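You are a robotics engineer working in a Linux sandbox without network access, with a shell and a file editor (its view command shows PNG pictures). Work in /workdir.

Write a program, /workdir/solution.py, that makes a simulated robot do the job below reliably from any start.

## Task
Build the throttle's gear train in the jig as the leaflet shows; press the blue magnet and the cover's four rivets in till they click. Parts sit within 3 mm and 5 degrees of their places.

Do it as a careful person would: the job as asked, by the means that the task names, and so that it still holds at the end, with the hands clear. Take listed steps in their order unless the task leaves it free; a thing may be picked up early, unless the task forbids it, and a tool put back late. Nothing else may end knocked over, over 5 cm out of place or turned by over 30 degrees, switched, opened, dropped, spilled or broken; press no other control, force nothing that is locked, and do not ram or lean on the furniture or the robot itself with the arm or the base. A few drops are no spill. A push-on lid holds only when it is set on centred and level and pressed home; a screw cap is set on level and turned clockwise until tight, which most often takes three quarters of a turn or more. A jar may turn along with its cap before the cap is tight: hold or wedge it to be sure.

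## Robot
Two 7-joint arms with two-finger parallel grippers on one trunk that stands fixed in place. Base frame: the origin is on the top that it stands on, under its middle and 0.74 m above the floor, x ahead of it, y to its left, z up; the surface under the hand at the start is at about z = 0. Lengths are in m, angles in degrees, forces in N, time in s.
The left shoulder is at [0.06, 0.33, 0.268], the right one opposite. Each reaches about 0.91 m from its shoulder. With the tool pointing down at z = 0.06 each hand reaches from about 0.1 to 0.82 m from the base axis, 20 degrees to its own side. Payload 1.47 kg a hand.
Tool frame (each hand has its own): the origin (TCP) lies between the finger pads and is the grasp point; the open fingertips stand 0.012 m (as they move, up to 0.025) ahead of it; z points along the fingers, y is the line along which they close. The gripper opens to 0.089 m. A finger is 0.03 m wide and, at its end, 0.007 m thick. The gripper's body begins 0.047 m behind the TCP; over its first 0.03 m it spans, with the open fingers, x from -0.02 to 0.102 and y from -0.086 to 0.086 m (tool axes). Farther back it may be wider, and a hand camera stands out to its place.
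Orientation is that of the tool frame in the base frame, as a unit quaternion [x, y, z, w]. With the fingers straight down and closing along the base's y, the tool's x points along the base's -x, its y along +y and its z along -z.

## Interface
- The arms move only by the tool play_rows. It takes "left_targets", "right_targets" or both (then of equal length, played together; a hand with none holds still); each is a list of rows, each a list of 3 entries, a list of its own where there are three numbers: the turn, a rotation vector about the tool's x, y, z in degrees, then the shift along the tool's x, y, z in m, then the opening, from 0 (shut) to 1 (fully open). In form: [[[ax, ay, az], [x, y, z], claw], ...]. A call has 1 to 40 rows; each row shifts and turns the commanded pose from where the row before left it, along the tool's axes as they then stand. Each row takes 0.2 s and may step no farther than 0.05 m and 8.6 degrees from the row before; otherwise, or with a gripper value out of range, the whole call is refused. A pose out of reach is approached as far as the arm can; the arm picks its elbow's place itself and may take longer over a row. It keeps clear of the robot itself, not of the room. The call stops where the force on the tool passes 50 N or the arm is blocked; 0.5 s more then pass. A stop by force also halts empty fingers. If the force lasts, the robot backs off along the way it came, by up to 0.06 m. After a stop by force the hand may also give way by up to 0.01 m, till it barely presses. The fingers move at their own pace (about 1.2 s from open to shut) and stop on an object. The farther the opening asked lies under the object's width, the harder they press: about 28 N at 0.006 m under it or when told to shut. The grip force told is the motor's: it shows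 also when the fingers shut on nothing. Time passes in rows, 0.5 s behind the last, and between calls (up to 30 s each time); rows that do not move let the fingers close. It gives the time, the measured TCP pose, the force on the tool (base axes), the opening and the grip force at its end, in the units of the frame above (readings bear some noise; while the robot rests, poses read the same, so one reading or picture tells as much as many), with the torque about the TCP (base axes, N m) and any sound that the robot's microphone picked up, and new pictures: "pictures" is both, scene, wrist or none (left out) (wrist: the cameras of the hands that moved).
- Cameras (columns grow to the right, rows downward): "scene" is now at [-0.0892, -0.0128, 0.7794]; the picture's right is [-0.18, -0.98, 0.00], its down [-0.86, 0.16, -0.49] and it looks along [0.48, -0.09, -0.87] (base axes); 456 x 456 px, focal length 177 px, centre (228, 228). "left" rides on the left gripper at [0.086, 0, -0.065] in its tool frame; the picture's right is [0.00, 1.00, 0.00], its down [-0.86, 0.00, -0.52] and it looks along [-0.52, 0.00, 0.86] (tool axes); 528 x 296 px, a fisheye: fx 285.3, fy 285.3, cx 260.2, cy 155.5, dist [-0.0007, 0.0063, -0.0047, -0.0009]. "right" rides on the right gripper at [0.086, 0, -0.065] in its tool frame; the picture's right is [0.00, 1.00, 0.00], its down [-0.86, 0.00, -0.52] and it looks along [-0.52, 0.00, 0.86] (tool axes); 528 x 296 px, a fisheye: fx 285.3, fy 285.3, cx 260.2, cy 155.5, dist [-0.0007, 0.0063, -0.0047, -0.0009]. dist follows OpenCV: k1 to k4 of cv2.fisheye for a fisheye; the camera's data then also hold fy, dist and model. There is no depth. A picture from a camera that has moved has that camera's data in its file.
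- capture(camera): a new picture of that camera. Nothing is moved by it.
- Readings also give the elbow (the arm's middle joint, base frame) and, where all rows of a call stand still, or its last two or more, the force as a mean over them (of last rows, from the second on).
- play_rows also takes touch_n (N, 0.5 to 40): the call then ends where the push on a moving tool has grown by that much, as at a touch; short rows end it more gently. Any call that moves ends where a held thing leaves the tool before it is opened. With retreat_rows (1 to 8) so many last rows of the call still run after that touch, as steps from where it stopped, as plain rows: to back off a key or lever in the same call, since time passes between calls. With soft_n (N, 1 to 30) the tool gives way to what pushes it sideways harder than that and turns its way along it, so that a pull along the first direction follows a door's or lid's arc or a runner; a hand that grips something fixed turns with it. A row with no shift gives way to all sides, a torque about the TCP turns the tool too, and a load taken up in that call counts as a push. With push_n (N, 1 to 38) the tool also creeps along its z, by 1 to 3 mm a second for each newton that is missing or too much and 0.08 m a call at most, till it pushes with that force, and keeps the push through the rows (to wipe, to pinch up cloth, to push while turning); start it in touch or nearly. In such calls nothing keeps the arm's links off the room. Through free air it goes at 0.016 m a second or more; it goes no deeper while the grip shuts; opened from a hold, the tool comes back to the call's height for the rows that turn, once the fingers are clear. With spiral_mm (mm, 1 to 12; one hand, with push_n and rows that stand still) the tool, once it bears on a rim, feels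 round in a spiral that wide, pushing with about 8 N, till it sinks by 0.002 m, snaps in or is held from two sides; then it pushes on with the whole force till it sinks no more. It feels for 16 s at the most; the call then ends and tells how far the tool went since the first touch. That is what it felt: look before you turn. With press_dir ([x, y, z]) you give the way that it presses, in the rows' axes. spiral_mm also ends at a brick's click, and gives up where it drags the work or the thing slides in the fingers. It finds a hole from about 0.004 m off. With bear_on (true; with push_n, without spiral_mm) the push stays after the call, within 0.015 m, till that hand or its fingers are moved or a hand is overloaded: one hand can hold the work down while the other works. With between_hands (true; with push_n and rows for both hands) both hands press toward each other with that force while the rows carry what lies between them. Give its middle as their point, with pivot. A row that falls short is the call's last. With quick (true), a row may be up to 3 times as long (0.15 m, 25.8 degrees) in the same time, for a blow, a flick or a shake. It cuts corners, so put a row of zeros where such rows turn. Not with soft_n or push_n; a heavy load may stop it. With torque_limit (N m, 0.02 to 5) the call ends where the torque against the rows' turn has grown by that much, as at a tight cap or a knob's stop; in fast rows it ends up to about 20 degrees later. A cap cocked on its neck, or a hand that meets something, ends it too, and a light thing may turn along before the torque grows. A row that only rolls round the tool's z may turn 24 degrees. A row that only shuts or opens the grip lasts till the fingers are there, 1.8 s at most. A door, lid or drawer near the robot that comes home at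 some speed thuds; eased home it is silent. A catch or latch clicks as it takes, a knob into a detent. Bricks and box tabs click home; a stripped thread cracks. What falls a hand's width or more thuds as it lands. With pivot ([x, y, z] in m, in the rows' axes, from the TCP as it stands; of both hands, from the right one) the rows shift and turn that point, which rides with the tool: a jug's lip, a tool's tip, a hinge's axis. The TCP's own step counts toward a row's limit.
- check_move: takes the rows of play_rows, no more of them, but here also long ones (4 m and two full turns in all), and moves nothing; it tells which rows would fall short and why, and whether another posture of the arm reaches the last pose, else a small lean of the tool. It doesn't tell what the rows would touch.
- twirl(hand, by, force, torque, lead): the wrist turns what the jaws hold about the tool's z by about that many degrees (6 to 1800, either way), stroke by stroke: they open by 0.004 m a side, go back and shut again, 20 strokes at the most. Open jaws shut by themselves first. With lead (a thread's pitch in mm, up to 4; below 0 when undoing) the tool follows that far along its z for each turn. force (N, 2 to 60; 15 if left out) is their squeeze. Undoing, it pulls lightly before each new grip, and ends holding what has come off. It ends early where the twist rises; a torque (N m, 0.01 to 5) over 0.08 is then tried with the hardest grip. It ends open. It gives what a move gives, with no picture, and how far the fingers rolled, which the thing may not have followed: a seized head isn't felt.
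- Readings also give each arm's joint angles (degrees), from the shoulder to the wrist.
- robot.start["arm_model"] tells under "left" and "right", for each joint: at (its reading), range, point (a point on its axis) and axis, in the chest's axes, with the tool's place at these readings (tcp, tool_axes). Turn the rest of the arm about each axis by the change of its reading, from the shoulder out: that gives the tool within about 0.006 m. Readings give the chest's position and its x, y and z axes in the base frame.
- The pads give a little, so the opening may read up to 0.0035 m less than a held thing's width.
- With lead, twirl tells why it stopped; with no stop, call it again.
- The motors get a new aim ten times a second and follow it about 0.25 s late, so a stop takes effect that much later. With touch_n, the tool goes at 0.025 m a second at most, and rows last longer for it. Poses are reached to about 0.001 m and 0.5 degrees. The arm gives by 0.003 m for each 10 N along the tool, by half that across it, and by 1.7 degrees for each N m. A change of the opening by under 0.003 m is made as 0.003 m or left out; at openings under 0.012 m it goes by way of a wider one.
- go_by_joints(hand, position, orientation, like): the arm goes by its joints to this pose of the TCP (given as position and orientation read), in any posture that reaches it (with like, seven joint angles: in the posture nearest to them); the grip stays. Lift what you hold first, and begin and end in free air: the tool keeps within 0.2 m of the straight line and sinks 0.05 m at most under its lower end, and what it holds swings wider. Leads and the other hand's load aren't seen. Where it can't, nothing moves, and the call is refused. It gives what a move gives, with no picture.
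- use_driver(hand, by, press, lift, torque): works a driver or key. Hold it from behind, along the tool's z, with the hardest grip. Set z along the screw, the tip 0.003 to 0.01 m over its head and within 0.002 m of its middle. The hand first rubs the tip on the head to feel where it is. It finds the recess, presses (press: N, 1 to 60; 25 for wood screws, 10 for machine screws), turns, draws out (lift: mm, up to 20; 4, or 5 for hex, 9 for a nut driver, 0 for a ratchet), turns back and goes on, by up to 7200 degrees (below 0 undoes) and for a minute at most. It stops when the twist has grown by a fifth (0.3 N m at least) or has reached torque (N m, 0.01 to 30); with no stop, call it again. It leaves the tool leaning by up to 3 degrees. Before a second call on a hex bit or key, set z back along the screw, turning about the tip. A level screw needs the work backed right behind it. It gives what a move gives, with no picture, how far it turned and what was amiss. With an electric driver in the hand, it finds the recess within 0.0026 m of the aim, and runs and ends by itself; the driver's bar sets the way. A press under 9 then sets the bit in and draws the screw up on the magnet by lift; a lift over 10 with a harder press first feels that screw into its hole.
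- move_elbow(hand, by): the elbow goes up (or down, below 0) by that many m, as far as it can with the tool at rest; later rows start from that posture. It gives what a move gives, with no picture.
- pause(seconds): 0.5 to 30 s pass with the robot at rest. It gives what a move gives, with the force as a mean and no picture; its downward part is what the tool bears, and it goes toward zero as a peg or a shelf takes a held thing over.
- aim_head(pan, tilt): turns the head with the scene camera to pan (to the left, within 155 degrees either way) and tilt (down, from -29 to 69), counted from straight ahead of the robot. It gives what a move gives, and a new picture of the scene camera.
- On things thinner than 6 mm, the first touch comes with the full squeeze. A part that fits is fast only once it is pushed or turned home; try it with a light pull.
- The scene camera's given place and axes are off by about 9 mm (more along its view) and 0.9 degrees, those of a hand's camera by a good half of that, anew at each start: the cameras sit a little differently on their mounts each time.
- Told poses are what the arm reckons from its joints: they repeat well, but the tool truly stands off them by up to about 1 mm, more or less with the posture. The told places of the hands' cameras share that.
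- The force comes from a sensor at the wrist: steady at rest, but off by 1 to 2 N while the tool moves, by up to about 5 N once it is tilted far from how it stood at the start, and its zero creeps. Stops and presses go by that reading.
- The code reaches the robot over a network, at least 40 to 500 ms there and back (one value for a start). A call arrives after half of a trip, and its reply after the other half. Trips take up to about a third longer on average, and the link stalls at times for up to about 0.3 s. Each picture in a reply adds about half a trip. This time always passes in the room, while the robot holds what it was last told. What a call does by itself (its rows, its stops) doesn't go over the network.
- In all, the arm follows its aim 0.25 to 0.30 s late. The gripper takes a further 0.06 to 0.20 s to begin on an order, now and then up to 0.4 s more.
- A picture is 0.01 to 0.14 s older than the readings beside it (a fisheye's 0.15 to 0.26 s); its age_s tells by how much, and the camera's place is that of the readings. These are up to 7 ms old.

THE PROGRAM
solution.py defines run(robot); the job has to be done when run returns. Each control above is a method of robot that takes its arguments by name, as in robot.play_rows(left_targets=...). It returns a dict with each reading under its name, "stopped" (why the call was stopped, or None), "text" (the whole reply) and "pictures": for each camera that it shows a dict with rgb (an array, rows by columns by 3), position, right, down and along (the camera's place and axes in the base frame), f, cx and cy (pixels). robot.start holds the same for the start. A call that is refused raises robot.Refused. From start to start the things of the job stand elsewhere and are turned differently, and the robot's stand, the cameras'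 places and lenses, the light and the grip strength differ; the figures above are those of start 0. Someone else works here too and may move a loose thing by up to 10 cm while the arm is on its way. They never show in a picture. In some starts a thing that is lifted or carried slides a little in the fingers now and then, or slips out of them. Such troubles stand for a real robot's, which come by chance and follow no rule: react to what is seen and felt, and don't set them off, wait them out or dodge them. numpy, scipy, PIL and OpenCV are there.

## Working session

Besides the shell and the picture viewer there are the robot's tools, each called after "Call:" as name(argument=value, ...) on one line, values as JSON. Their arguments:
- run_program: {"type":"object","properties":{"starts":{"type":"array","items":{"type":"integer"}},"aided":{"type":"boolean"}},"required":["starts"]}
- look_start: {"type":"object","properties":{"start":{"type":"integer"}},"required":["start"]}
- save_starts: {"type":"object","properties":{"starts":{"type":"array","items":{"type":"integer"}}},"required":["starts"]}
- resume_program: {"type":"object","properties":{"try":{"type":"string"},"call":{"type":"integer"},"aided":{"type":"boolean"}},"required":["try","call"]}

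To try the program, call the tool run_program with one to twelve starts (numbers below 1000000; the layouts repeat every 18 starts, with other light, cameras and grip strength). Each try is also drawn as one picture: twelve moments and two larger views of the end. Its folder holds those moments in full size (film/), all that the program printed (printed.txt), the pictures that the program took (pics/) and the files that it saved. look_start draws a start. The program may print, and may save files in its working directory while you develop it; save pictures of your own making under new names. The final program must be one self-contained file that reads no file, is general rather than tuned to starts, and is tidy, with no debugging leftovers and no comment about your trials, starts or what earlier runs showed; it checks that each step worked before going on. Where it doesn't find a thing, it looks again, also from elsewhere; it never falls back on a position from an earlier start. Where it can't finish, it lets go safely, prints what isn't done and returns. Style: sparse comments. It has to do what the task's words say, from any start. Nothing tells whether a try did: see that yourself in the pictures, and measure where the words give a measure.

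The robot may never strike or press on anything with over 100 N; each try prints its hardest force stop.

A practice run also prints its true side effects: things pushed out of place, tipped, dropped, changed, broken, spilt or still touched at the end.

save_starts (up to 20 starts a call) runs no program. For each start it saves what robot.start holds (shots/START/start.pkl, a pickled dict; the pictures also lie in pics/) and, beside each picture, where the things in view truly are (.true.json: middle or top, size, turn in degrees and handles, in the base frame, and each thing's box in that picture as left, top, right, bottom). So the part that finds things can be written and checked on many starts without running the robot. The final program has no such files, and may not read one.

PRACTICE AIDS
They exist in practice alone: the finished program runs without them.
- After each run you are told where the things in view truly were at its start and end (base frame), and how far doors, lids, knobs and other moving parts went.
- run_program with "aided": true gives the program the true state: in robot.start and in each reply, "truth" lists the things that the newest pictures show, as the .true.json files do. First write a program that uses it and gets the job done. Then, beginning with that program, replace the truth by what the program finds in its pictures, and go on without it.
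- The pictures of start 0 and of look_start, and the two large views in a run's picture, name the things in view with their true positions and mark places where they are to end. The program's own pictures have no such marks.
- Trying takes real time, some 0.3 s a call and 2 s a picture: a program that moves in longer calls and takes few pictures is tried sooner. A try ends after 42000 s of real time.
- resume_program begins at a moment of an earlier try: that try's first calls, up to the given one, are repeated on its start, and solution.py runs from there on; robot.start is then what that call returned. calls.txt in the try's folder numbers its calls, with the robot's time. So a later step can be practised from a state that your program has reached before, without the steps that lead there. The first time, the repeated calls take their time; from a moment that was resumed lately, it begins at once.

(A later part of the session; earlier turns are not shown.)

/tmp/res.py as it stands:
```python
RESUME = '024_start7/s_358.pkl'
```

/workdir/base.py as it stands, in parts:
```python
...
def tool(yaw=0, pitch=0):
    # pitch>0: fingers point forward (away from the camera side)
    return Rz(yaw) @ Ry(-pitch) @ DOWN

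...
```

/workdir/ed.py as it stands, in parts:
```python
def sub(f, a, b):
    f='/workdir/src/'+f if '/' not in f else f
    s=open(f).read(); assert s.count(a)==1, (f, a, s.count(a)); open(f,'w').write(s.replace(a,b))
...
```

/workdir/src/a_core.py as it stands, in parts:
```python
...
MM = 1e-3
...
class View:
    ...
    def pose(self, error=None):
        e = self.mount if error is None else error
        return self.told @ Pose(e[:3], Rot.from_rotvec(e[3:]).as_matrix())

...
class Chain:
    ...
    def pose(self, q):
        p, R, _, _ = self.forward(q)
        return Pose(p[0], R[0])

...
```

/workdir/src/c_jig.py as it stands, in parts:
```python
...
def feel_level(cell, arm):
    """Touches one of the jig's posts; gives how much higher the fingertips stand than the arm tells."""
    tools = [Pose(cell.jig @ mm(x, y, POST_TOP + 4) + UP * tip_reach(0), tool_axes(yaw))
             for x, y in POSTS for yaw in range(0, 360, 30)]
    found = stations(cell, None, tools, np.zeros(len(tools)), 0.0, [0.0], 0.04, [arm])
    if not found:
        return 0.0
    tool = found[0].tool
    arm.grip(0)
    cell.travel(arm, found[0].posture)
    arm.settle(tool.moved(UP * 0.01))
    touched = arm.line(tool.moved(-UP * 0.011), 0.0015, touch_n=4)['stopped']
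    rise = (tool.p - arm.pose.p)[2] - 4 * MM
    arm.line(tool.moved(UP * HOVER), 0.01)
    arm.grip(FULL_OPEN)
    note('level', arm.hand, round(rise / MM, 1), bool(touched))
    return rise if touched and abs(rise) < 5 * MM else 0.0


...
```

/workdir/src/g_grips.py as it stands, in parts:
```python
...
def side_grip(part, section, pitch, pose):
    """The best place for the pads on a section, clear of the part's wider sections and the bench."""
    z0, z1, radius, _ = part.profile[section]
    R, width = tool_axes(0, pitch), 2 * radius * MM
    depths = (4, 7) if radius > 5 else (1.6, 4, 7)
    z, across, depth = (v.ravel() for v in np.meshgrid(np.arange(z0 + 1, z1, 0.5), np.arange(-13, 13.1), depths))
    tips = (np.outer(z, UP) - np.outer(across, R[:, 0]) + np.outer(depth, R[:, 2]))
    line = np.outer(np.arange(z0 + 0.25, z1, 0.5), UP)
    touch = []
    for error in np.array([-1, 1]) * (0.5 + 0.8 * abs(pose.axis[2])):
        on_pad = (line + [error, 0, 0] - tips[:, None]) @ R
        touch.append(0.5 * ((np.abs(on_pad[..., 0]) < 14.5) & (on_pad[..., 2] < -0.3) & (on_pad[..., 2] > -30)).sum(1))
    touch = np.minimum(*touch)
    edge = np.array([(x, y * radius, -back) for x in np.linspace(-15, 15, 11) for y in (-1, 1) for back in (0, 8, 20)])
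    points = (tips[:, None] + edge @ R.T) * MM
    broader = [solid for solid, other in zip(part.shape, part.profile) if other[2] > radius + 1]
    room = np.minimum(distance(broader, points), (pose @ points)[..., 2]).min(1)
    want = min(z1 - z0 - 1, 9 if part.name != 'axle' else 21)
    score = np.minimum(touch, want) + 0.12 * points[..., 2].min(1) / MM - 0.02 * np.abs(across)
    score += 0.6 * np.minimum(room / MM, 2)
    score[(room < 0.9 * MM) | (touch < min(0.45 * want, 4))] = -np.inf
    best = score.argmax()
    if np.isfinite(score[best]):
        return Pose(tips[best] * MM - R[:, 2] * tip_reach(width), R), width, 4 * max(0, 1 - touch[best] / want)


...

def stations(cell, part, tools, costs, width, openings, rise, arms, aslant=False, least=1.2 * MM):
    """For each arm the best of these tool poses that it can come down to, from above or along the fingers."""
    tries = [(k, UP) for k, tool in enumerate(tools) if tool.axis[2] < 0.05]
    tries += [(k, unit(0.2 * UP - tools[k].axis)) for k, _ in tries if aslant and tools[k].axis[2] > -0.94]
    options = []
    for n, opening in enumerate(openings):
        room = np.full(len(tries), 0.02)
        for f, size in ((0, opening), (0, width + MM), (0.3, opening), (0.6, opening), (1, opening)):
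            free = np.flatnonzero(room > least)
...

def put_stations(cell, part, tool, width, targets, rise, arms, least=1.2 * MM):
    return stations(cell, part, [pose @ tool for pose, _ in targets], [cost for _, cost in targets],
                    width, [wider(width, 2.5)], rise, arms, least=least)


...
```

```bash
cd /workdir && cat t36.py && cat ed.py && cat devdrop.py /tmp/dropcfg.py && cat devstate.py devresume.py && ls runs | tail -15
```

```text
from off import *
import time
cell=state('032_start30',int(sys.argv[1]))
for arm in cell.arms.values(): set_joints(arm, cell.parking(arm))
part=cell.part('axle'); print(part.pose.p, part.pose.axis, part.lowest(part.pose))
for g in grips(part,part.pose): print(g.name, round(g.cost,1), np.round(g.tool.p/MM,1), np.round(g.tool.axis,2))
why(cell,part)
def sub(f, a, b):
    f='/workdir/src/'+f if '/' not in f else f
    s=open(f).read(); assert s.count(a)==1, (f, a, s.count(a)); open(f,'w').write(s.replace(a,b))
def between(f, a, b, new):
    """replace from marker a up to (not including) marker b"""
    f='/workdir/src/'+f if '/' not in f else f
    s=open(f).read(); assert s.count(a)==1, (f, a, s.count(a)); i=s.index(a); j=s.index(b, i+1) if b else len(s)
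    open(f,'w').write(s[:i]+new+s[j:])
# dev only: lets chosen parts fall once on their way to the jig
import random
_carry0 = carry
_dropped = set()
def carry(cell, arm, targets, rise):
    part = arm.held
    rnd = random.Random(hash(round(float(cell.jig.p[0]) * 1e5)) + cell.parts.index(part) + DROP_SEED)
    if id(part) not in _dropped and part.name in DROP_NAMES and rnd.random() < DROP_P:
        _dropped.add(id(part))
        found = put_stations(cell, part, part.grasp.inv(), part.width, targets, rise, [arm], least=-1.5 * MM)
        if found:
            cell.park(cell.other(arm))
            stops = cell.route(arm, found[0].posture)
            if stops:
                f = rnd.random() * len(stops); k = int(f)
                for q in stops[:k]: arm.swing_to(q)
                q = arm.joints + (stops[k] - arm.joints) * (f - k)
                if np.abs(q - arm.joints).max() > 1: arm.swing_to(q)
                keep = arm.opening
                arm.grip(min(FULL_OPEN, part.width + 0.008)); arm.grip(keep)
                note('DROP', part.name, np.round(cell.jig.inv() @ arm.pose.p / MM))
                check_hold(arm)
    return _carry0(cell, arm, targets, rise)
DROP_SEED, DROP_P, DROP_NAMES = 0, 0.6, ('motor','axle','spring','gear','magnet','idler','cover','rivet')
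_TR = {}
def versus(cell, part, pose):
    c = pose @ (part.middle if part.profile else mm(0, 25.3, 34.5))
    T = [t for t in cell.readings.get('truth') or [] if TRUE_NAMES.get(t['name']) == part.name]
    if not T: return f'at {np.round(c / MM, 1)} tilt {angle(pose.axis, UP):.0f}'
    t = min(T, key=lambda t: norm(np.array(t['centre']) - c))
    return f"err {np.round((c - t['centre']) / MM, 1)} tilt {angle(pose.axis, UP):.0f}/{t['tilt']} yaw {heading(pose.axis if abs(pose.axis[2]) < 0.99 else pose.R[:, 0]):.0f}/{t['yaw']}"
def truth_in_jig(cell, name):
    return [(np.round(cell.jig.inv() @ np.array(t['centre']) / MM, 1).tolist(), t['tilt'], t['yaw']) for t in cell.readings.get('truth') or [] if TRUE_NAMES.get(t['name']) == name]
def _enc(o):
    if isinstance(o, Pose): return ('Pose', o.p, o.R)
    if isinstance(o, (list, tuple)): return type(o)(_enc(v) for v in o)
    if isinstance(o, dict): return {k: _enc(v) for k, v in o.items()}
    return o
def _dec(o):
    if isinstance(o, tuple) and len(o) == 3 and isinstance(o[0], str) and o[0] == 'Pose': return Pose(o[1], o[2])
    if isinstance(o, (list, tuple)): return type(o)(_dec(v) for v in o)
    if isinstance(o, dict): return {k: _dec(v) for k, v in o.items()}
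    return o
_KEYS = ('pose', 'grasp', 'fitted', 'failures', 'racked', 'last_seen', 'clicked', 'hand', 'seat', 'width', 'down', 'sought', 'decoys', 'relaid')
def save_state(cell, label):
    d = dict(jig=cell.jig, fixtures=cell.fixtures, arms={h: dict(mount=a.mount, offset=a.offset, jig=a.jig, aim=a.aim, opening=a.opening, parking=a.parking, held=cell.parts.index(a.held) if a.held else None) for h, a in cell.arms.items()},
             parts=[(p.name, {k: getattr(p, k) for k in _KEYS if hasattr(p, k)}) for p in cell.parts], n=_N[0])
    pickle.dump(_enc(d), open(f's_{_N[0]:03d}.pkl', 'wb')); note('STATE', _N[0], label)
def load_state(robot, path):
    d = _dec(pickle.load(open(path, 'rb'))); cell = Cell(robot); cell.jig, cell.fixtures = d['jig'], d['fixtures']; _N[0] = d['n']
    for name, attrs in d['parts']:
        p = Cover() if name == 'cover' else Part(name); p.__dict__.update(attrs); cell.parts.append(p)
    for h, a in d['arms'].items():
        cell.arms[h].correct(a.pop('offset', np.zeros(3))); cell.arms[h].__dict__.update(a); cell.arms[h].held = None if a['held'] is None else cell.parts[a['held']]
    return cell
def slid(cell, arm):
    """truth against the believed grasp, in tool axes"""
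    part = arm.held; pose = arm.pose @ part.grasp
    c = pose @ (part.middle if part.profile else mm(0, 25.3, 34.5))
    T = [t for t in cell.readings.get('truth') or [] if TRUE_NAMES.get(t['name']) == part.name]
    if not T: return None
    t = min(T, key=lambda t: norm(np.array(t['centre']) - c))
    return f"{np.round(arm.pose.R.T @ (t['centre'] - c) / MM, 1)} tilt {t['tilt']}/{angle(pose.axis, UP):.0f}"
def run(robot):
    cell = load_state(robot, '/workdir/runs/' + RESUME)
    done = [p.name for p in cell.parts if p.fitted]
    for name in ORDER[len(done):][:globals().get('ONLY', 99)]:
        fit_part(cell, name)
    withdraw(cell)
030_start43
030_start44
030_start47
031_start19
031_start21
031_start23
031_start24
031_start27
031_start44
032_start28
032_start30
032_start31
032_start32
032_start33
032_start35
```

```bash
cd /workdir && cat devlog.py devtruth.py sm.py off.py
```

```text
import pickle, sys, time
_log = open('log.txt', 'w')
_call = Arm.call
_N = [0]; _T0 = time.time()
_print = print
def print(*a):
    _print(*a); _print(f'#', *a, file=_log, flush=True)
def note(*a):
    _print(f'#', *a, file=_log, flush=True)
def _r(v, n=1): return np.round(np.array(v, float), n).tolist()
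def _logged(self, control, **kw):
    t0 = time.process_time()
    try: rep = _call(self, control, **kw)
    except Exception as e:
        _print('REFUSED', control, e, kw.get('like'), file=_log, flush=True); raise
    _N[0] += 1
    who = sys._getframe(1); names = []
    while who and len(names) < 4:
        if who.f_code.co_name not in ('play', '_look', '_logged'): names.append(who.f_code.co_name)
        who = who.f_back
    opts = {k: (_r(v, 2) if k == 'press_dir' else v) for k, v in kw.items() if k not in ('hand', 'position', 'orientation', 'camera', 'like') and not k.endswith('targets')}
    rows = kw.get(self.hand + '_targets')
    extra = [l for l in rep['text'].split('\n') if not l.startswith(('stops so far', 't:', 'left_', 'right_', 'chest', 'head pan', 'pictures', 'left joints', 'right joints'))]
    _print(_N[0], f"t{self.readings['t']} c{t0:.0f} r{time.time()-_T0:.0f}", self.hand[0], '<'.join(names), len(rows) if rows else '', opts or '', 'p', _r(self.pose.p*1e3), 'F', _r(self.force), 'w', round(self.width*1e3, 1), 'g', rep.get(self.hand+'_grip_force'), ('J' + str(np.round(self.joints).astype(int))) if control == 'go_by_joints' else '', ' | '.join(extra).replace('the force on the tool changed by as much as was asked; the commanded pose now lies on the row\'s line, as far along as the tool got', 'TOUCH'), file=_log, flush=True)
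    if control == 'go_by_joints' and np.abs(self.joints - kw['like']).max() > 8 and abs(self.joints[1]) > 6: note('OTHER POSTURE', np.round(kw['like']), np.round(self.joints))
    return rep
Arm.call = _logged
_look0 = Arm.look
def _look(self):
    view = _look0(self)
    f = sys._getframe(1)
    while f.f_code.co_name in ('look', 'look_at'): f = f.f_back
    who = f.f_code.co_name
    view.name = f'v_{_N[0]:03d}_{who}'
    pickle.dump(dict(rgb=view.rgb, focal=view.focal, centre=view.centre, dist=view.dist, told=(view.told.p, view.told.R), tool=(view.tool.p, view.tool.R), width=view.width, mount=view.mount.copy(), hand=self.hand, truth=self.readings.get('truth')), open(view.name + '.pkl', 'wb'))
    return view
Arm.look = _look
_seen = {}
def print(*a):
    key = ' '.join(map(str, a)); _seen[key] = _seen.get(key, 0) + 1
    if _seen[key] <= 2: _print(*a)
    _print(f'#', *a, file=_log, flush=True)
TRUE_NAMES = {'drive motor': 'motor', 'idler axle': 'axle', 'coil spring': 'spring', 'throttle gear': 'gear', 'idler gear': 'idler', 'gear cover': 'cover', 'magnet rotor': 'magnet', 'push rivet': 'rivet'}
def true_pose(t):
    c = np.array(t['centre']); n = TRUE_NAMES.get(t['name'])
    if n is None: return flat(c[0], c[1], t['yaw'] + 90)
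    if n == 'cover': return flat(c[0], c[1], t['yaw'] + 90, c[2] - 0.0345) @ flat(0, -0.0253)
    h = PROFILES[n][-1][1] * MM
    return Pose(c, turn(UP, t['yaw']) @ turn([0, 1, 0], t['tilt'])) @ Pose([0, 0, -h / 2])
CELL = [None]
_cinit = Cell.__init__
def _cell_init(self, robot): _cinit(self, robot); CELL[0] = self
Cell.__init__ = _cell_init
# sm.py run : the notable lines of a run's logs
import sys, glob, re
for d in sorted(glob.glob(f'/workdir/runs/{sys.argv[1]}*'), key=lambda d:int(d.split('start')[1])):
    print('==', d.split('/')[-1]); n=''; last=None; rep=0
    for l in open(d+'/log.txt'):
        l=l.rstrip(); show=False
        if not l.startswith('#'):
            if l.startswith('REFUSED'): continue
            n=l.split()[0]
            if 'thud' in l or 'passed 50' in l or 'blocked' in l: l=l[:60]+' ... '+l[l.find(' g '):][:150]; show=True
        else:
            w=l.split()[1]
            nums=lambda s:[float(x) for x in re.findall(r'-?\d+\.?\d*', s)]
            if w=='racked': show='-v' in sys.argv or 'err' not in l or max(map(abs,nums(l.split('err')[1])[:2]))>2.5
            elif w in ('held','in','gripped'):
                t=l.split('TRUE')[1]; v=nums(t)
                show=len(v)<5 or max(map(abs,v[:3]))>2.2 or abs(v[3]-v[4])>3.5 or (w!='in' and max(map(abs,nums(l.split('[')[1].split(']')[0])))>2.2)
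            elif w in ('inspect','hover'):
                if 'err' in l:
                    v=nums(l.split('err')[1]); show=max(map(abs,v[:3]))>2.5 or abs(v[3]-v[4])>5 or float(l.split()[3])<0.6
                else: show=True
            elif w=='seated' or w=='pressed': show='-v' in sys.argv
            elif w=='press': show='-v' in sys.argv
            elif w in ('STATE','jig','down','spiral','plan'): show='-v' in sys.argv
            else: show=True
        if show:
            if l==last: rep+=1; continue
            if rep: print(f'     (x{rep+1})'); rep=0
            print(n, l[:170]); last=l
    print('   end', n)
# offline helpers: load the program's code and saved views
import pickle, glob, sys, numpy as np, cv2
exec(compile(''.join(open(f).read() + '\n' for f in sorted(glob.glob('/workdir/src/*.py'))), 'prog', 'exec'))
np.set_printoptions(precision=2, suppress=True, linewidth=160)
class Fake:
    class Refused(Exception): pass
    def __init__(s, n): s.start = pickle.load(open(f'/workdir/shots/{n % 18}/start.pkl', 'rb'))
def set_joints(arm, q):
    arm.readings[f'{arm.hand}_joint angles'] = list(q); p = arm.chain.pose(np.array(q, float))
    arm.readings[f'{arm.hand}_position'] = p.p; arm.readings[f'{arm.hand}_orientation'] = Rot.from_matrix(p.R).as_quat(); arm.aim = p
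def load(f, mount=None):
    d = pickle.load(open(f, 'rb'))
    if 'told' in d:
        R = d['told'][1]
        pic = dict(rgb=d['rgb'], f=d['focal'][0], fy=d['focal'][1], cx=d['centre'][0], cy=d['centre'][1], dist=d['dist'], position=d['told'][0], right=R[:, 0], down=R[:, 1], along=R[:, 2])
        v = View(pic, d['mount'] if mount is None else mount, Pose(*d['tool']), d['width']); v.truth = d.get('truth'); v.hand = d['hand']
    else:
        v = View(d, np.zeros(6) if mount is None else mount); v.tool = v.told @ CAMERA.inv(); v.width = FULL_OPEN
    v.name = f.split('/')[-1][:-4]
    return v
def zoom(view, centre, half, sc, curves=(), gamma=1.0, pix=(), label=None, rgb=None):
    u, v = view.project(np.array(centre))
    M = np.array([[-1/sc, 0, u+half], [0, -1/sc, v+half]]); n = int(2*half*sc)
    im = cv2.warpAffine(view.rgb if rgb is None else rgb, M, (n, n), flags=cv2.INTER_CUBIC | cv2.WARP_INVERSE_MAP)
    im = (255*(im/255.)**gamma).astype(np.uint8)[..., ::-1].copy()
    for uvs, col in [(view.project(P), (0, 255, 0)) for P in curves] + [(p, (255, 0, 255)) for p in pix]:
        for a in np.stack([(u+half-uvs[:, 0])*sc, (v+half-uvs[:, 1])*sc], -1): cv2.circle(im, (int(a[0]*16), int(a[1]*16)), 13, col, -1, cv2.LINE_AA, 4)
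    if label: cv2.putText(im, label, (3, 14), 0, 0.45, (0, 255, 255), 1)
    return im
def grid(ims, cols, out='/workdir/v/m.png'):
    H = max(i.shape[0] for i in ims); W = max(i.shape[1] for i in ims)
    ims = [np.pad(i, ((0, H-i.shape[0]), (0, W-i.shape[1]), (0, 0))) for i in ims]
    while len(ims) % cols: ims.append(ims[0]*0)
    cv2.imwrite(out, np.vstack([np.hstack(ims[i:i+cols]) for i in range(0, len(ims), cols)]))
exec(open('/workdir/devtruth.py').read())
def dataset(run, pat='*'):
    cal = pickle.load(open(f'/workdir/runs/{run}/cal.pkl', 'rb'))
    views = []
    for f in sorted(glob.glob(f'/workdir/runs/{run}/v_{pat}.pkl')):
        v = load(f); v.mount = cal['mount'][v.hand]; views.append(v)
    return cal, views
RUNS = [f'011_start{n}' for n in (108, 112, 118, 119, 121, 122)]
def make(n): return Cover() if n == 'cover' else Part(n)
def true_cell(run, cal, truth=None):
    cell = Cell(Fake(int(run.split('start')[1]))); cell.jig = Pose(*cal['jig']['right'])
    cell.fixtures = dict(jig=placed(cell.jig, JIG), racks=placed(cell.jig, HOLDER + RACK), sign=placed(cell.jig, SIGN_FRAME))
    for t in truth or cal['truth']:
        if t['name'] in TRUE_NAMES:
            p = make(TRUE_NAMES[t['name']]); p.pose = true_pose(t); p.c = np.array(t['centre']); p.t = t; cell.parts.append(p)
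        else: cell.fixtures['leaflet'] = placed(true_pose(t), LEAFLET); cell.leaflet = true_pose(t)
    return cell
_N = [0]
exec(open('/workdir/devstate.py').read())
def state(run, n): 
    d = glob.glob(f'/workdir/runs/{run}*')[-1]
    return load_state(Fake(int(d.split('start')[1])), f'{d}/s_{n:03d}.pkl')
def vw(run, n): return load(glob.glob(f'/workdir/runs/{run}*/v_{n:03d}_*.pkl')[-1])
def note(*a): print(*a)
def layout(n):
    """a cell with the true first poses of layout n"""
    if n == 6: d = '/workdir/runs/024_start0'
    ds = [d for d in sorted(glob.glob('/workdir/runs/0*_start*')) if int(d.split('start')[1]) % 18 == n and glob.glob(d + '/s_0[0-7]*.pkl') and glob.glob(d + '/v_*survey.pkl')]
    d = ds[-1]; f = sorted(glob.glob(d + '/s_*.pkl'))[0]
    cell = load_state(Fake(n), f); T = []
    for g in sorted(glob.glob(d + '/v_*.pkl')):
        if int(g.split('/v_')[1][:3]) > int(f[-7:-4]): break
        for t in pickle.load(open(g, 'rb'))['truth'] or []:
            if t['name'] in TRUE_NAMES and not any(u['name'] == t['name'] and norm(np.array(u['centre']) - t['centre']) < 0.008 for u in T): T.append(t)
    for p in cell.parts:
        p.surveyed = p.pose
        ts = [t for t in T if TRUE_NAMES[t['name']] == p.name]
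        if p.name == 'axle' or not ts: continue
        t = min(ts, key=lambda t: norm(np.array(t['centre']) - p.pose @ p.middle)) if p.pose is not None else ts[0]
        T.remove(t); p.pose = true_pose(t); p.t = t
        if 5 < t['tilt'] < 175 and p.surveyed is not None: p.pose = p.surveyed.moved(t['centre'] - p.surveyed @ p.middle)
        if p.name == 'rivet' and abs(t['tilt'] - 90) < 2 or t['tilt'] < 2: p.pose = p.pose.moved(-UP * p.lowest(p.pose) * (abs(p.lowest(p.pose)) < 0.002))
        if p.profile: p.pose = levelled(p.pose)
    for arm in cell.arms.values(): set_joints(arm, cell.parking(arm))
    cell.run = d
    return cell
def plan_view(cell, mark=(), sc=0.55):
    """top view, x up"""
    im = np.full((int(800*sc), int(1300*sc), 3), 255, np.uint8)
    def px(P): return np.stack([(0.65 - P[:, 1]) * 1e3 * sc, (0.7 - P[:, 0]) * 1e3 * sc], -1).astype(np.int32)
    around = np.round(ring((0, 0, 0), 1, 16)[1], 9)
    def draw(prisms, col):
        for frame, size in prisms:
            rim = np.sign(around) * size[:3] + around * size[3]
            cv2.polylines(im, [cv2.convexHull(px(frame @ np.vstack([rim + UP * size[2], rim - UP * size[2]])))], True, col, 1, cv2.LINE_AA)
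    for k, v in cell.fixtures.items():
        if k != 'sign': draw(v, (150, 150, 150))
    draw(MAST + cell.bases(21), (0, 0, 0))
    for p in cell.parts:
        if p.pose is not None: draw(p.prisms(), dict(rivet=(0, 0, 255), gear=(0, 140, 255), magnet=(255, 0, 0), spring=(0, 200, 200), motor=(0, 160, 0)).get(p.name, (90, 60, 90)))
    return im
def why(cell, part):
    for g in grips(part, part.pose):
        tools = [part.pose @ flat(0, 0, s) @ g.tool for s in g.spins]
        rooms = np.array([cell.hand_room([t.moved(UP * r) for t in tools], wider(g.width, 2.5), [part]) for r in (0, 0.012, 0.028, 0.045)]) * 1e3
        out = []
        for j in np.argsort(-rooms.min(0))[:3]:
            if rooms[:, j].min() > -3:
                o = []
                for arm in cell.arms.values():
                    q, c = arm.chain.postures([tools[j]]); ok = np.isfinite(c[0])
                    o.append(f'{arm.hand[0]}:' + (f'{c[0].min():.1f}/{cell.arm_room(arm, q[0][ok]).max() * 1e3:.0f}' if ok.any() else '-'))
                out.append(f'{g.spins[j]} {np.round(rooms[:, j]).astype(int)} ' + ' '.join(o))
        if out: print('  ', g.name, round(g.cost, 1), ' | '.join(out))
def nearest(cell, x, y): return min(cell.parts, key=lambda p: norm((cell.jig.inv() @ (p.pose @ p.middle))[:2] - mm(x, y)))
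```

```bash
cd /workdir && python3 - <<'E'
from ed import *
sub('g_grips.py','(1.6, 4, 7)','(1.4, 4, 7)')
sub('g_grips.py','aslant=False, least=1.2 * MM):','aslant=False, least=MM):')
sub('g_grips.py','rise, arms, least=1.2 * MM):','rise, arms, least=MM):')
E
ls runs/032_start30/s_*; ls runs/032_start28/s_*; python3 t36.py 126 2>&1 | tail -30; python3 sm.py 032_start30 | head -60
```

```text
runs/032_start30/s_059.pkl
runs/032_start30/s_091.pkl
runs/032_start30/s_107.pkl
runs/032_start30/s_126.pkl
runs/032_start30/s_137.pkl
runs/032_start30/s_148.pkl
runs/032_start30/s_159.pkl
runs/032_start30/s_170.pkl
runs/032_start30/s_181.pkl
runs/032_start30/s_192.pkl
runs/032_start30/s_203.pkl
runs/032_start30/s_214.pkl
runs/032_start30/s_225.pkl
runs/032_start30/s_236.pkl
runs/032_start30/s_247.pkl
runs/032_start28/s_059.pkl
runs/032_start28/s_081.pkl
runs/032_start28/s_113.pkl
runs/032_start28/s_131.pkl
runs/032_start28/s_147.pkl
runs/032_start28/s_161.pkl
runs/032_start28/s_172.pkl
runs/032_start28/s_183.pkl
runs/032_start28/s_194.pkl
runs/032_start28/s_205.pkl
runs/032_start28/s_216.pkl
runs/032_start28/s_233.pkl
runs/032_start28/s_259.pkl
runs/032_start28/s_270.pkl
runs/032_start28/s_281.pkl
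runs/032_start28/s_292.pkl
[0.3  0.13 0.  ] [-0.66  0.75  0.  ] 6.071532165918825e-18
(6, 6) 4.4 [23.5  0.  39.5] [-1.  0. -0.]
(6, 6) 4.4 [-23.5   0.   39.5] [ 1.  0. -0.]
(6, 5) 6.8 [26.  0. 38.] [-0.97  0.   -0.26]
(6, 5) 6.8 [-26.   0.  38.] [ 0.97  0.   -0.26]
(6, 7) 7.8 [26.  0. 50.] [-0.97  0.    0.26]
(6, 7) 7.8 [-26.   0.  50.] [0.97 0.   0.26]
   (6, 6) 4.4 180 [ 1 13 20 20] l:1.7/50 r:0.0/50 | 190 [-1 11 20 20] l:0.7/50 r:0.0/50 | 170 [-1 11 20 20] l:1.4/50 r:0.1/50
   (6, 6) 4.4 0 [ 1 13 20 20] l:0.2/50 r:0.0/50 | -10 [-1 11 20 20] l:0.2/50 r:0.1/50 | 10 [-1 11 20 20] l:0.0/50 r:0.0/50
   (6, 5) 6.8 180 [ 1 13 20 20] l:- r:0.0/16 | 190 [-1 11 20 20] l:1.7/50 r:0.0/31 | 170 [-1 11 20 20] l:2.1/50 r:0.0/11
   (6, 5) 6.8 0 [ 1 13 20 20] l:- r:0.2/16 | -10 [-1 11 20 20] l:2.1/50 r:0.4/11 | 10 [-1 11 20 20] l:1.7/50 r:0.0/31
   (6, 7) 7.8 180 [ 1 13 20 20] l:- r:0.0/50 | 190 [-1 11 20 20] l:1.4/50 r:0.0/50 | 170 [-1 11 20 20] l:2.4/50 r:0.7/50
   (6, 7) 7.8 0 [ 1 13 20 20] l:0.0/50 r:0.0/50 | -10 [-1 11 20 20] l:0.0/50 r:0.7/50 | 10 [-1 11 20 20] l:0.0/50 r:0.0/50
== 032_start30
21 # level left -0.6 True
45 # level right -0.6 True
105 105 t201.5 c28 r197 r grip<carry<insert<fit_part 1  p [271.6 ...  g 0.1  heard: thud
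106 # DROP axle [ 11. 248. 144.]
106 # axle: the axle is not between the fingers
109 # racked 0.62 -1.85 err [  6.2 140.9  26. ] tilt 0/90 yaw 0/41.0
116 # roll axle left [-21. -18.   0.] [ 0.  0. -1.]
130 # roll axle left [-21. -19.   0.] [ 0.  0. -1.]
141 # roll axle left [-21. -18.   0.] [ 0.  0. -1.]
     (x2)
163 # roll axle left [21. 18.  0.] [ 0.  0. -1.]
174 # roll axle left [-21. -18.   0.] [ 0.  0. -1.]
185 # roll axle left [21. 18.  0.] [ 0.  0. -1.]
196 # roll axle left [-21. -18.   0.] [ 0.  0. -1.]
207 # roll axle left [21. 18.  0.] [ 0.  0. -1.]
218 # roll axle left [-21. -18.   0.] [ 0.  0. -1.]
229 # roll axle left [21. 18.  0.] [ 0.  0. -1.]
240 # roll axle left [-21. -18.   0.] [ 0.  0. -1.]
251 # roll axle left [21. 18.  0.] [ 0.  0. -1.]
258 # Stopped, as the axle could not be fitted. Not fitted: axle, spring, gear, magnet, idler, cover, rivet, rivet, rivet, rivet.
   end 260
```

```bash
cd /workdir && for d in runs/031_* runs/032_start32; do echo == $d; grep -h "^# level" $d/log.txt | tr '\n' ' '; echo; grep -h -E "^# (press touch|plan )" $d/log.txt | awk '{ if ($2=="plan") printf "%s ", substr($3,1,1); else printf "%s %s | ", $4, $NF }' ; echo; grep -h "^# inspect" $d/log.txt | sed -E 's/.*err \[([^]]*)\].*/\1/' | awk '{printf "%s ", $3}'; echo; done
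```

```text
== runs/031_start19

r motor -0.2] | l axle -0.7] | r spring -0.1] | r gear -0.5] | l l magnet -0.4] | l idler -0.6] | r cover -0.5] | r rivet 1.6] | r rivet 1.7] | r rivet 1.7] | r rivet 1.5] | 
0. 0. -0.5 0. 0. -0.5 -0.5 -0.5 -0.5 -0. -0. -0. -0. -0. -0. -0. -0. 
== runs/031_start21

l motor ] | l axle 0.2] | l spring -0.1] | l gear -0.3] | l magnet 1.5] | r idler -0.3] | l cover -0.6] | l rivet 1.3] | l rivet 1.5] | l rivet 1.4] | r rivet 1.5] | 
0. -0. 0. -0.5 -0.5 -0.5 -0. -0. -0. -0. -0. -0. -0. 
== runs/031_start23

l motor -0.2] | l axle -0.1] | l spring 0.7] | l gear -0.1] | r magnet ] | r idler -0.5] | r cover -1.6] | r rivet 1.2] | r rivet 1.3] | r rivet ] | r rivet 1.2] | 
-0. 0. 0. -0.5 -0.5 -0.5 -0. -0. -0. -0. -0. 
== runs/031_start24

l l motor -0.5] | l axle ] | l r spring 0.7] | r gear 0.4] | l magnet 1.5] | l idler 0.4] | r cover -1.1] | r rivet 1.9] | r rivet 2.1] | l rivet 1.2] | l 
-0. -0. 0. -0.1 0. -0.5 -0.5 -0.5 -0. -0. -0. -0. 
== runs/031_start27

l motor 0.8] | l axle 0.2] | l spring 0.4] | l gear 0.3] | l magnet 1.4] | l idler -0.3] | r cover ] | l l rivet 1.2] | r rivet 1.6] | l rivet 1.4] | l rivet 1.3] | 
0. 0. 0. -0.5 -0.5 -0.5 -0. -0. -0. -0. -0. -0. -0. 
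== runs/031_start44

r motor 0.1] | l axle -2.1] | l spring -2.1] | l gear -1.5] | l magnet -0.7] | r idler 0.7] | l cover ] | l rivet -0.3] | r rivet 1.8] | l rivet ] | r rivet 1.6] | 
-0. 0. -0. -0.5 -0.5 -0.5 -0. -0. -0. -0. -0. -0. -0. 
== runs/032_start32
# level left 0.0 True # level right -0.5 True 
r motor -0.9] | r r axle ] | l spring -0.6] | l gear ] | r r magnet 0.5] | r r idler -0.2] | r r cover -0.7] | r rivet 0.9] | l r rivet 0.7] | r rivet 0.9] | r rivet -5.2] | l rivet ] | 
0. -0.4 3.3 0. -0.5 -0.2 -0.2 -0.5 -0.5 -0.5 -0.5 -0. -0. -0. -0. 0. -0. 1. 0.1 -0. -45. -45. -45. -30.2 -37.1 -0. -0. 
```

```bash
cd /workdir && grep -h "^# level" runs/032_*/log.txt | tr '\n' ' '; python3 - <<'E'
from ed import *
sub('c_jig.py','rise = (tool.p - arm.pose.p)[2] - 4 * MM','rise = (tool.p - arm.pose.p)[2] - 3.4 * MM')
E
echo "ONLY = 1" > /tmp/only.py; echo "RESUME = '032_start30/s_126.pkl'" > /tmp/res.py; ./build.sh devlog.py devtruth.py devstate.py /tmp/res.py /tmp/only.py devresume.py; grep -n "^12[4-7] " runs/032_start30/log.txt | cut -c1-150; sed -n '125,128p' runs/032_start30/calls.txt | cut -c1-200
```

```text
# level left -0.4 True # level right -1.0 True # level left -0.6 True # level right -0.6 True # level left -0.8 True # level right -1.6 True # level left 0.0 True # level right -0.5 True # level left -0.6 True # level right -0.9 True # level left -0.7 True # level right -1.7 True 150:124 t250.3 c42 r247 l line<roll_clear<fetch<fit_part 14 {'push_n': 4, 'press_dir': [0.0, 0.0, 1.0]} p [273.7, 136.6, 29.3] F [-0.4, -0.5, 2.6] w 0
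151:125 t253.7 c42 r250 l line<roll_clear<fetch<fit_part 13  p [273.1, 136.8, 33.0] F [0.0, 0.3, 0.2] w 0.0 g 22.9  
152:126 t256.4 c42 r252 l line<lift<roll_clear<fetch 9 {'touch_n': 10} p [273.5, 136.8, 78.0] F [0.0, 0.1, 0.1] w 0.0 g 22.8  
154:127 t258.1 c43 r254 l swing_to<follow<travel<look_at   p [270.8, 137.5, 82.9] F [-0.1, 0.0, -0.1] w 0.0 g 22.7 J[ 46 -22   2 166 -18  35  92] 
125 253.7 s play_rows
126 256.4 s play_rows
127 258.1 s go_by_joints
128 258.4 s capture
```

Call:
resume_program(try="032_start30", call=126, aided=true)

```text
start 30: the program crashed; ended at 790 s after 254 calls; force stops 1, the hardest at 50 N; side effects: gear axle is still touched; picture: runs/033_start30/film.png
truly, at the start (base frame, m): drive motor middle [0.35, -0.152, 0.032], turned 138.0 degrees; idler axle middle [0.3, 0.295, 0.029], turned -90.0 degrees; coil spring middle [0.358, -0.036, 0.006], turned 168.0 degrees; throttle gear middle [0.058, 0.136, 0.008], turned -122.0 degrees; idler gear middle [0.225, 0.314, 0.014], turned 103.0 degrees; gear cover middle [0.347, -0.341, 0.035], turned 51.0 degrees; magnet rotor middle [0.047, -0.094, 0.007], turned -140.0 degrees; push rivet middle [0.179, -0.119, 0.007], turned 42.0 degrees; push rivet middle [0.128, -0.242, 0.007], turned -30.0 degrees; push rivet middle [0.282, -0.177, 0.007], turned 47.0 degrees; push rivet middle [0.415, -0.21, 0.007], turned 53.0 degrees; gear train leaflet middle [0.54, 0.074, 0.133], turned -79.0 degrees
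truly, at the end (base frame, m): drive motor middle [0.26, 0.009, 0.074], turned -141.0 degrees; idler axle middle [0.511, -0.241, 0.003], turned 27.0 degrees; throttle gear middle [0.058, 0.136, 0.008], turned -122.0 degrees; idler gear middle [0.225, 0.314, 0.014], turned 103.0 degrees; gear cover middle [0.347, -0.341, 0.035], turned 51.0 degrees; magnet rotor middle [0.047, -0.094, 0.007], turned -140.0 degrees; push rivet middle [0.179, -0.119, 0.007], turned 42.0 degrees; push rivet middle [0.282, -0.177, 0.007], turned 47.0 degrees; push rivet middle [0.415, -0.21, 0.007], turned 53.0 degrees; gear train leaflet middle [0.54, 0.074, 0.133], turned -79.0 degrees
axle: the arm did not get there
axle: the arm did not get there
axle: the axle is not between the fingers
axle: the axle is not between the fingers
Traceback (most recent call last):
  File "solution.py", line 2245, in run
    fit_part(cell, name)
    ~~~~~~~~^^^^^^^^^^^^
  File "solution.py", line 2105, in fit_part
    raise Trouble(f'the {name} could not be fitted')
<run_path>.Trouble: the axle could not be fitted
```

```bash
cd /workdir && cut -c1-260 runs/033_start30/log.txt | head -70
```

```text
# STATE 126 axle
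127 t258.1 c1 r178 l swing_to<follow<travel<look_at   p [271.1, 138.1, 82.6] F [-0.2, 0.0, -0.2] w 0.0 g 22.3 J[ 45 -22   2 167 -18  34  92] 
128 t258.1 c1 r179 l look<look<look_at<inspect   p [271.1, 138.1, 82.6] F [-0.2, 0.0, -0.2] w 0.0 g None  taken
129 t262.5 c1 r183 l swing_to<follow<travel<look_at   p [282.5, 130.4, 81.9] F [-0.1, 0.1, 0.1] w 0.0 g 23.1 J[ 47 -13  -2 156 -10  43 -37] 
130 t262.5 c1 r184 l look<look<look_at<inspect   p [282.5, 130.4, 81.9] F [-0.1, 0.1, 0.1] w 0.0 g None  taken
# inspect axle 0.95 err [1.1 1.  0. ] tilt 90/90 yaw -49/-139.0
# relay axle left (6, 6) 8.6 168 [0.19 0.15 0.  ] 90
131 t271.0 c8 r197 l grip<take<lay_anew<fetch 1  p [282.5, 130.3, 83.0] F [0.1, 0.1, 0.1] w 18.0 g 0.0  
132 t272.8 c8 r198 l swing_to<follow<travel<take   p [293.9, 133.5, 71.7] F [-0.1, 0.2, -0.1] w 18.0 g 0.2 J[ 42 -14  -2 161  -1  33  -8] 
133 t272.8 c8 r199 l look<look<take<lay_anew   p [293.9, 133.5, 71.7] F [-0.1, 0.2, -0.1] w 18.0 g None  taken
# hover axle 0.96 1.0 [-0.19  0.65  0.  ] err [0.9 1.6 0. ] tilt 90/90 yaw -49/-139.0 True
134 t274.3 c8 r200 l line<settle<take<lay_anew 1  p [293.5, 134.2, 61.0] F [0.0, 0.3, -0.1] w 18.0 g 0.0  
135 t276.9 c8 r202 l line<take<lay_anew<fetch 9 {'touch_n': 6} p [294.0, 133.9, 26.3] F [0.1, 0.3, 0.2] w 18.0 g 0.0  
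136 t277.9 c8 r203 l line<settle<take<lay_anew 1  p [294.1, 133.9, 26.5] F [-0.3, 0.4, 0.1] w 18.0 g 0.1  
137 t278.9 c8 r203 l line<settle<take<lay_anew 1  p [293.0, 134.7, 26.5] F [0.1, 0.1, 0.3] w 18.0 g 0.0  
138 t280.5 c8 r205 l grip<take<lay_anew<fetch 1  p [293.1, 134.6, 26.8] F [-0.1, 0.2, 1.1] w 4.9 g 26.6  
139 t280.5 c8 r206 l look<look<see_gripped<take   p [293.1, 134.6, 26.8] F [-0.1, 0.2, 1.1] w 4.9 g None  taken
# gripped v_139_see_gripped axle 0.97 0.25 [ 1.6  0.  -0. ] TRUE [ 0.6  0.1 -0.1] tilt 90/90
140 t283.7 c8 r210 l line<lift<take<lay_anew 9 {'touch_n': 10} p [293.1, 135.0, 71.3] F [0.0, 0.0, 0.0] w 4.9 g 26.4  
141 t285.6 c9 r212 l swing_to<follow<travel<carry   p [372.2, 112.3, 72.3] F [0.0, 0.3, 0.2] w 0.0 g 22.7 J[ 37   0  -2 146   0  34   5] heard: thud | stopped (left hand): the held thing left the tool; the commanded pose is now the measured one
# axle: the arm did not get there
142 t287.1 c9 r213 l grip<recover<fit_part<run 1  p [372.3, 112.2, 72.2] F [-0.2, 0.2, -0.1] w 11.9 g 0.0  
# STATE 142 axle
143 t289.1 c9 r215 l swing_to<follow<travel<look_at   p [302.6, 294.7, 101.0] F [-0.3, 0.5, 0.3] w 11.9 g 0.1 J[  8 -35   0 171   0  45   8] 
144 t289.1 c9 r216 l look<look<look_at<inspect   p [302.6, 294.7, 101.0] F [-0.3, 0.5, 0.3] w 11.9 g None  taken
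# racked 0.53 -1.83 err [-49.  177.4  26. ] tilt 0/90 yaw 0/-118.0
145 t291.6 c9 r218 l swing_to<follow<travel<look_at   p [323.5, 139.2, 280.2] F [-0.2, 0.4, 0.5] w 11.9 g 0.0 J[ 35 -57   3 163  -2  44   8] 
146 t291.6 c9 r219 l look<look<look_at<seek   p [323.5, 139.2, 280.2] F [-0.2, 0.4, 0.5] w 11.9 g None  taken
147 t294.3 c10 r221 l swing_to<follow<travel<look_at   p [336.5, 119.1, 82.4] F [-0.5, 0.2, 0.1] w 11.9 g 0.1 J[ 37 -12   2 160 -16  25  53] 
148 t294.3 c10 r221 l look<look<look_at<inspect   p [336.5, 119.1, 82.4] F [-0.5, 0.2, 0.1] w 11.9 g None  taken
149 t297.2 c10 r224 l swing_to<follow<travel<look_at   p [350.8, 133.2, 82.6] F [-0.1, 0.4, 0.1] w 11.9 g 0.0 J[ 30 -10   2 156  16  30 108] 
150 t297.2 c10 r225 l look<look<look_at<inspect   p [350.8, 133.2, 82.6] F [-0.1, 0.4, 0.1] w 11.9 g None  taken
# inspect axle 0.93 err [ 1.2 -0.1  0. ] tilt 90/90 yaw 152/-118.0
# relay axle left (6, 6) 8.6 168 [0.19 0.15 0.  ] 90
151 t306.4 c18 r238 l grip<take<lay_anew<fetch 1  p [350.7, 133.2, 82.5] F [-0.1, 0.4, -0.2] w 18.0 g 0.1  
152 t309.4 c18 r241 l swing_to<follow<travel<take   p [335.5, 125.4, 70.6] F [-0.2, 0.4, 0.1] w 18.0 g 0.1 J[ 38  -7  -1 154  -1  33  10] 
153 t309.4 c18 r241 l look<look<take<lay_anew   p [335.5, 125.4, 70.6] F [-0.2, 0.4, 0.1] w 18.0 g None  taken
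# hover axle 0.96 1.0 [-0.53  0.74  0.  ] err [0.7 0.7 0. ] tilt 90/90 yaw 152/-118.0 True
154 t310.9 c18 r242 l line<settle<take<lay_anew 1  p [335.4, 126.1, 61.5] F [-0.2, 0.3, -0.1] w 18.0 g 0.1  
155 t313.6 c18 r244 l line<take<lay_anew<fetch 9 {'touch_n': 6} p [335.3, 126.3, 26.1] F [-0.2, 0.3, 0.0] w 18.0 g 0.2  
156 t315.0 c18 r245 l grip<take<lay_anew<fetch 1  p [335.3, 126.0, 26.8] F [-0.1, 0.6, 1.2] w 4.9 g 25.3  
157 t315.0 c18 r246 l look<look<see_gripped<take   p [335.3, 126.0, 26.8] F [-0.1, 0.6, 1.2] w 4.9 g None  taken
# gripped v_157_see_gripped axle 0.89 0.5 [-1.  0.  0.] TRUE [ 0.1 -0.7  0. ] tilt 90/90
158 t318.2 c18 r250 l line<lift<take<lay_anew 9 {'touch_n': 10} p [334.8, 126.1, 71.6] F [-0.5, 0.5, -0.2] w 4.9 g 26.1  
159 t319.6 c18 r251 l swing_to<follow<travel<carry   p [339.0, 126.9, 71.5] F [0.2, 0.3, 0.1] w 0.0 g 22.7 J[ 37  -7  -1 154  -1  32   8] stopped (left hand): the held thing left the tool; the commanded pose is now the measured one
# axle: the arm did not get there
160 t321.1 c18 r252 l grip<recover<fit_part<run 1  p [338.1, 127.2, 70.8] F [-0.3, 0.3, 0.0] w 11.9 g 0.0  
# STATE 160 axle
161 t323.0 c19 r254 l swing_to<follow<travel<look_at   p [302.5, 294.7, 100.6] F [-0.1, 0.0, 0.0] w 11.9 g 0.0 J[  8 -36   0 171   0  44   8] 
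162 t323.0 c19 r255 l look<look<look_at<inspect   p [302.5, 294.7, 100.6] F [-0.1, 0.0, 0.0] w 11.9 g None  taken
# racked 0.53 -1.88 err [-44.5 172.2  26. ] tilt 0/90 yaw 0/-115.0
163 t325.6 c19 r257 l swing_to<follow<travel<look_at   p [318.8, 138.9, 280.7] F [-0.1, 0.0, 0.4] w 11.9 g 0.0 J[ 35 -58   3 163  -2  44   9] 
164 t325.6 c19 r258 l look<look<look_at<seek   p [318.8, 138.9, 280.7] F [-0.1, 0.0, 0.4] w 11.9 g None  taken
165 t328.4 c19 r260 l swing_to<follow<travel<look_at   p [332.6, 124.8, 82.1] F [-0.3, 0.3, 0.2] w 11.9 g 0.2 J[ 37 -13   2 161 -15  24  52] 
166 t328.4 c19 r261 l look<look<look_at<inspect   p [332.6, 124.8, 82.1] F [-0.3, 0.3, 0.2] w 11.9 g None  taken
167 t331.3 c20 r263 l swing_to<follow<travel<look_at   p [347.1, 138.9, 82.6] F [-0.1, 0.3, 0.2] w 11.9 g 0.1 J[ 29 -11   2 157  16  30 108] 
168 t331.3 c20 r264 l look<look<look_at<inspect   p [347.1, 138.9, 82.6] F [-0.1, 0.3, 0.2] w 11.9 g None  taken
# inspect axle 0.94 err [ 0.3 -0.   0. ] tilt 90/90 yaw -25/-115.0
# relay axle left (6, 6) 8.6 168 [0.19 0.15 0.  ] 90
169 t340.8 c27 r277 l grip<take<lay_anew<fetch 1  p [346.1, 138.9, 82.2] F [-0.1, 0.5, 0.4] w 18.0 g 0.1  
170 t343.7 c27 r279 l swing_to<follow<travel<take   p [360.7, 117.2, 71.5] F [-0.1, 0.3, 0.1] w 18.0 g 0.0 J[ 36  -2   0 149   0  33  10] 
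171 t343.7 c27 r279 l look<look<take<lay_anew   p [360.7, 117.2, 71.5] F [-0.1, 0.3, 0.1] w 18.0 g None  taken
# hover axle 0.96 1.0 [-0.08  0.32  0.  ] err [0.2 0.3 0. ] tilt 90/90 yaw -25/-115.0 True
172 t345.2 c27 r280 l line<settle<take<lay_anew 1  p [360.0, 116.8, 61.3] F [-0.4, 0.1, 0.0] w 18.0 g 0.1  
173 t347.8 c27 r282 l line<take<lay_anew<fetch 9 {'touch_n': 6} p [360.0, 117.4, 26.6] F [-0.4, 0.3, 0.1] w 18.0 g 0.1  
174 t349.6 c27 r283 l grip<take<lay_anew<fetch 1  p [361.4, 116.4, 29.0] F [0.0, -0.1, 5.2] w 0.0 g 22.1  
# axle: the axle is not between the fingers
175 t351.5 c27 r285 l grip<recover<fit_part<run 1  p [361.3, 116.5, 29.0] F [-0.4, 0.2, 0.1] w 11.9 g 0.1  
176 t354.2 c27 r286 l line<lift<recover<fit_part 9 {'touch_n': 10} p [360.0, 117.5, 71.8] F [0.0, 0.5, -0.3] w 11.9 g 0.1  
# STATE 176 axle
```

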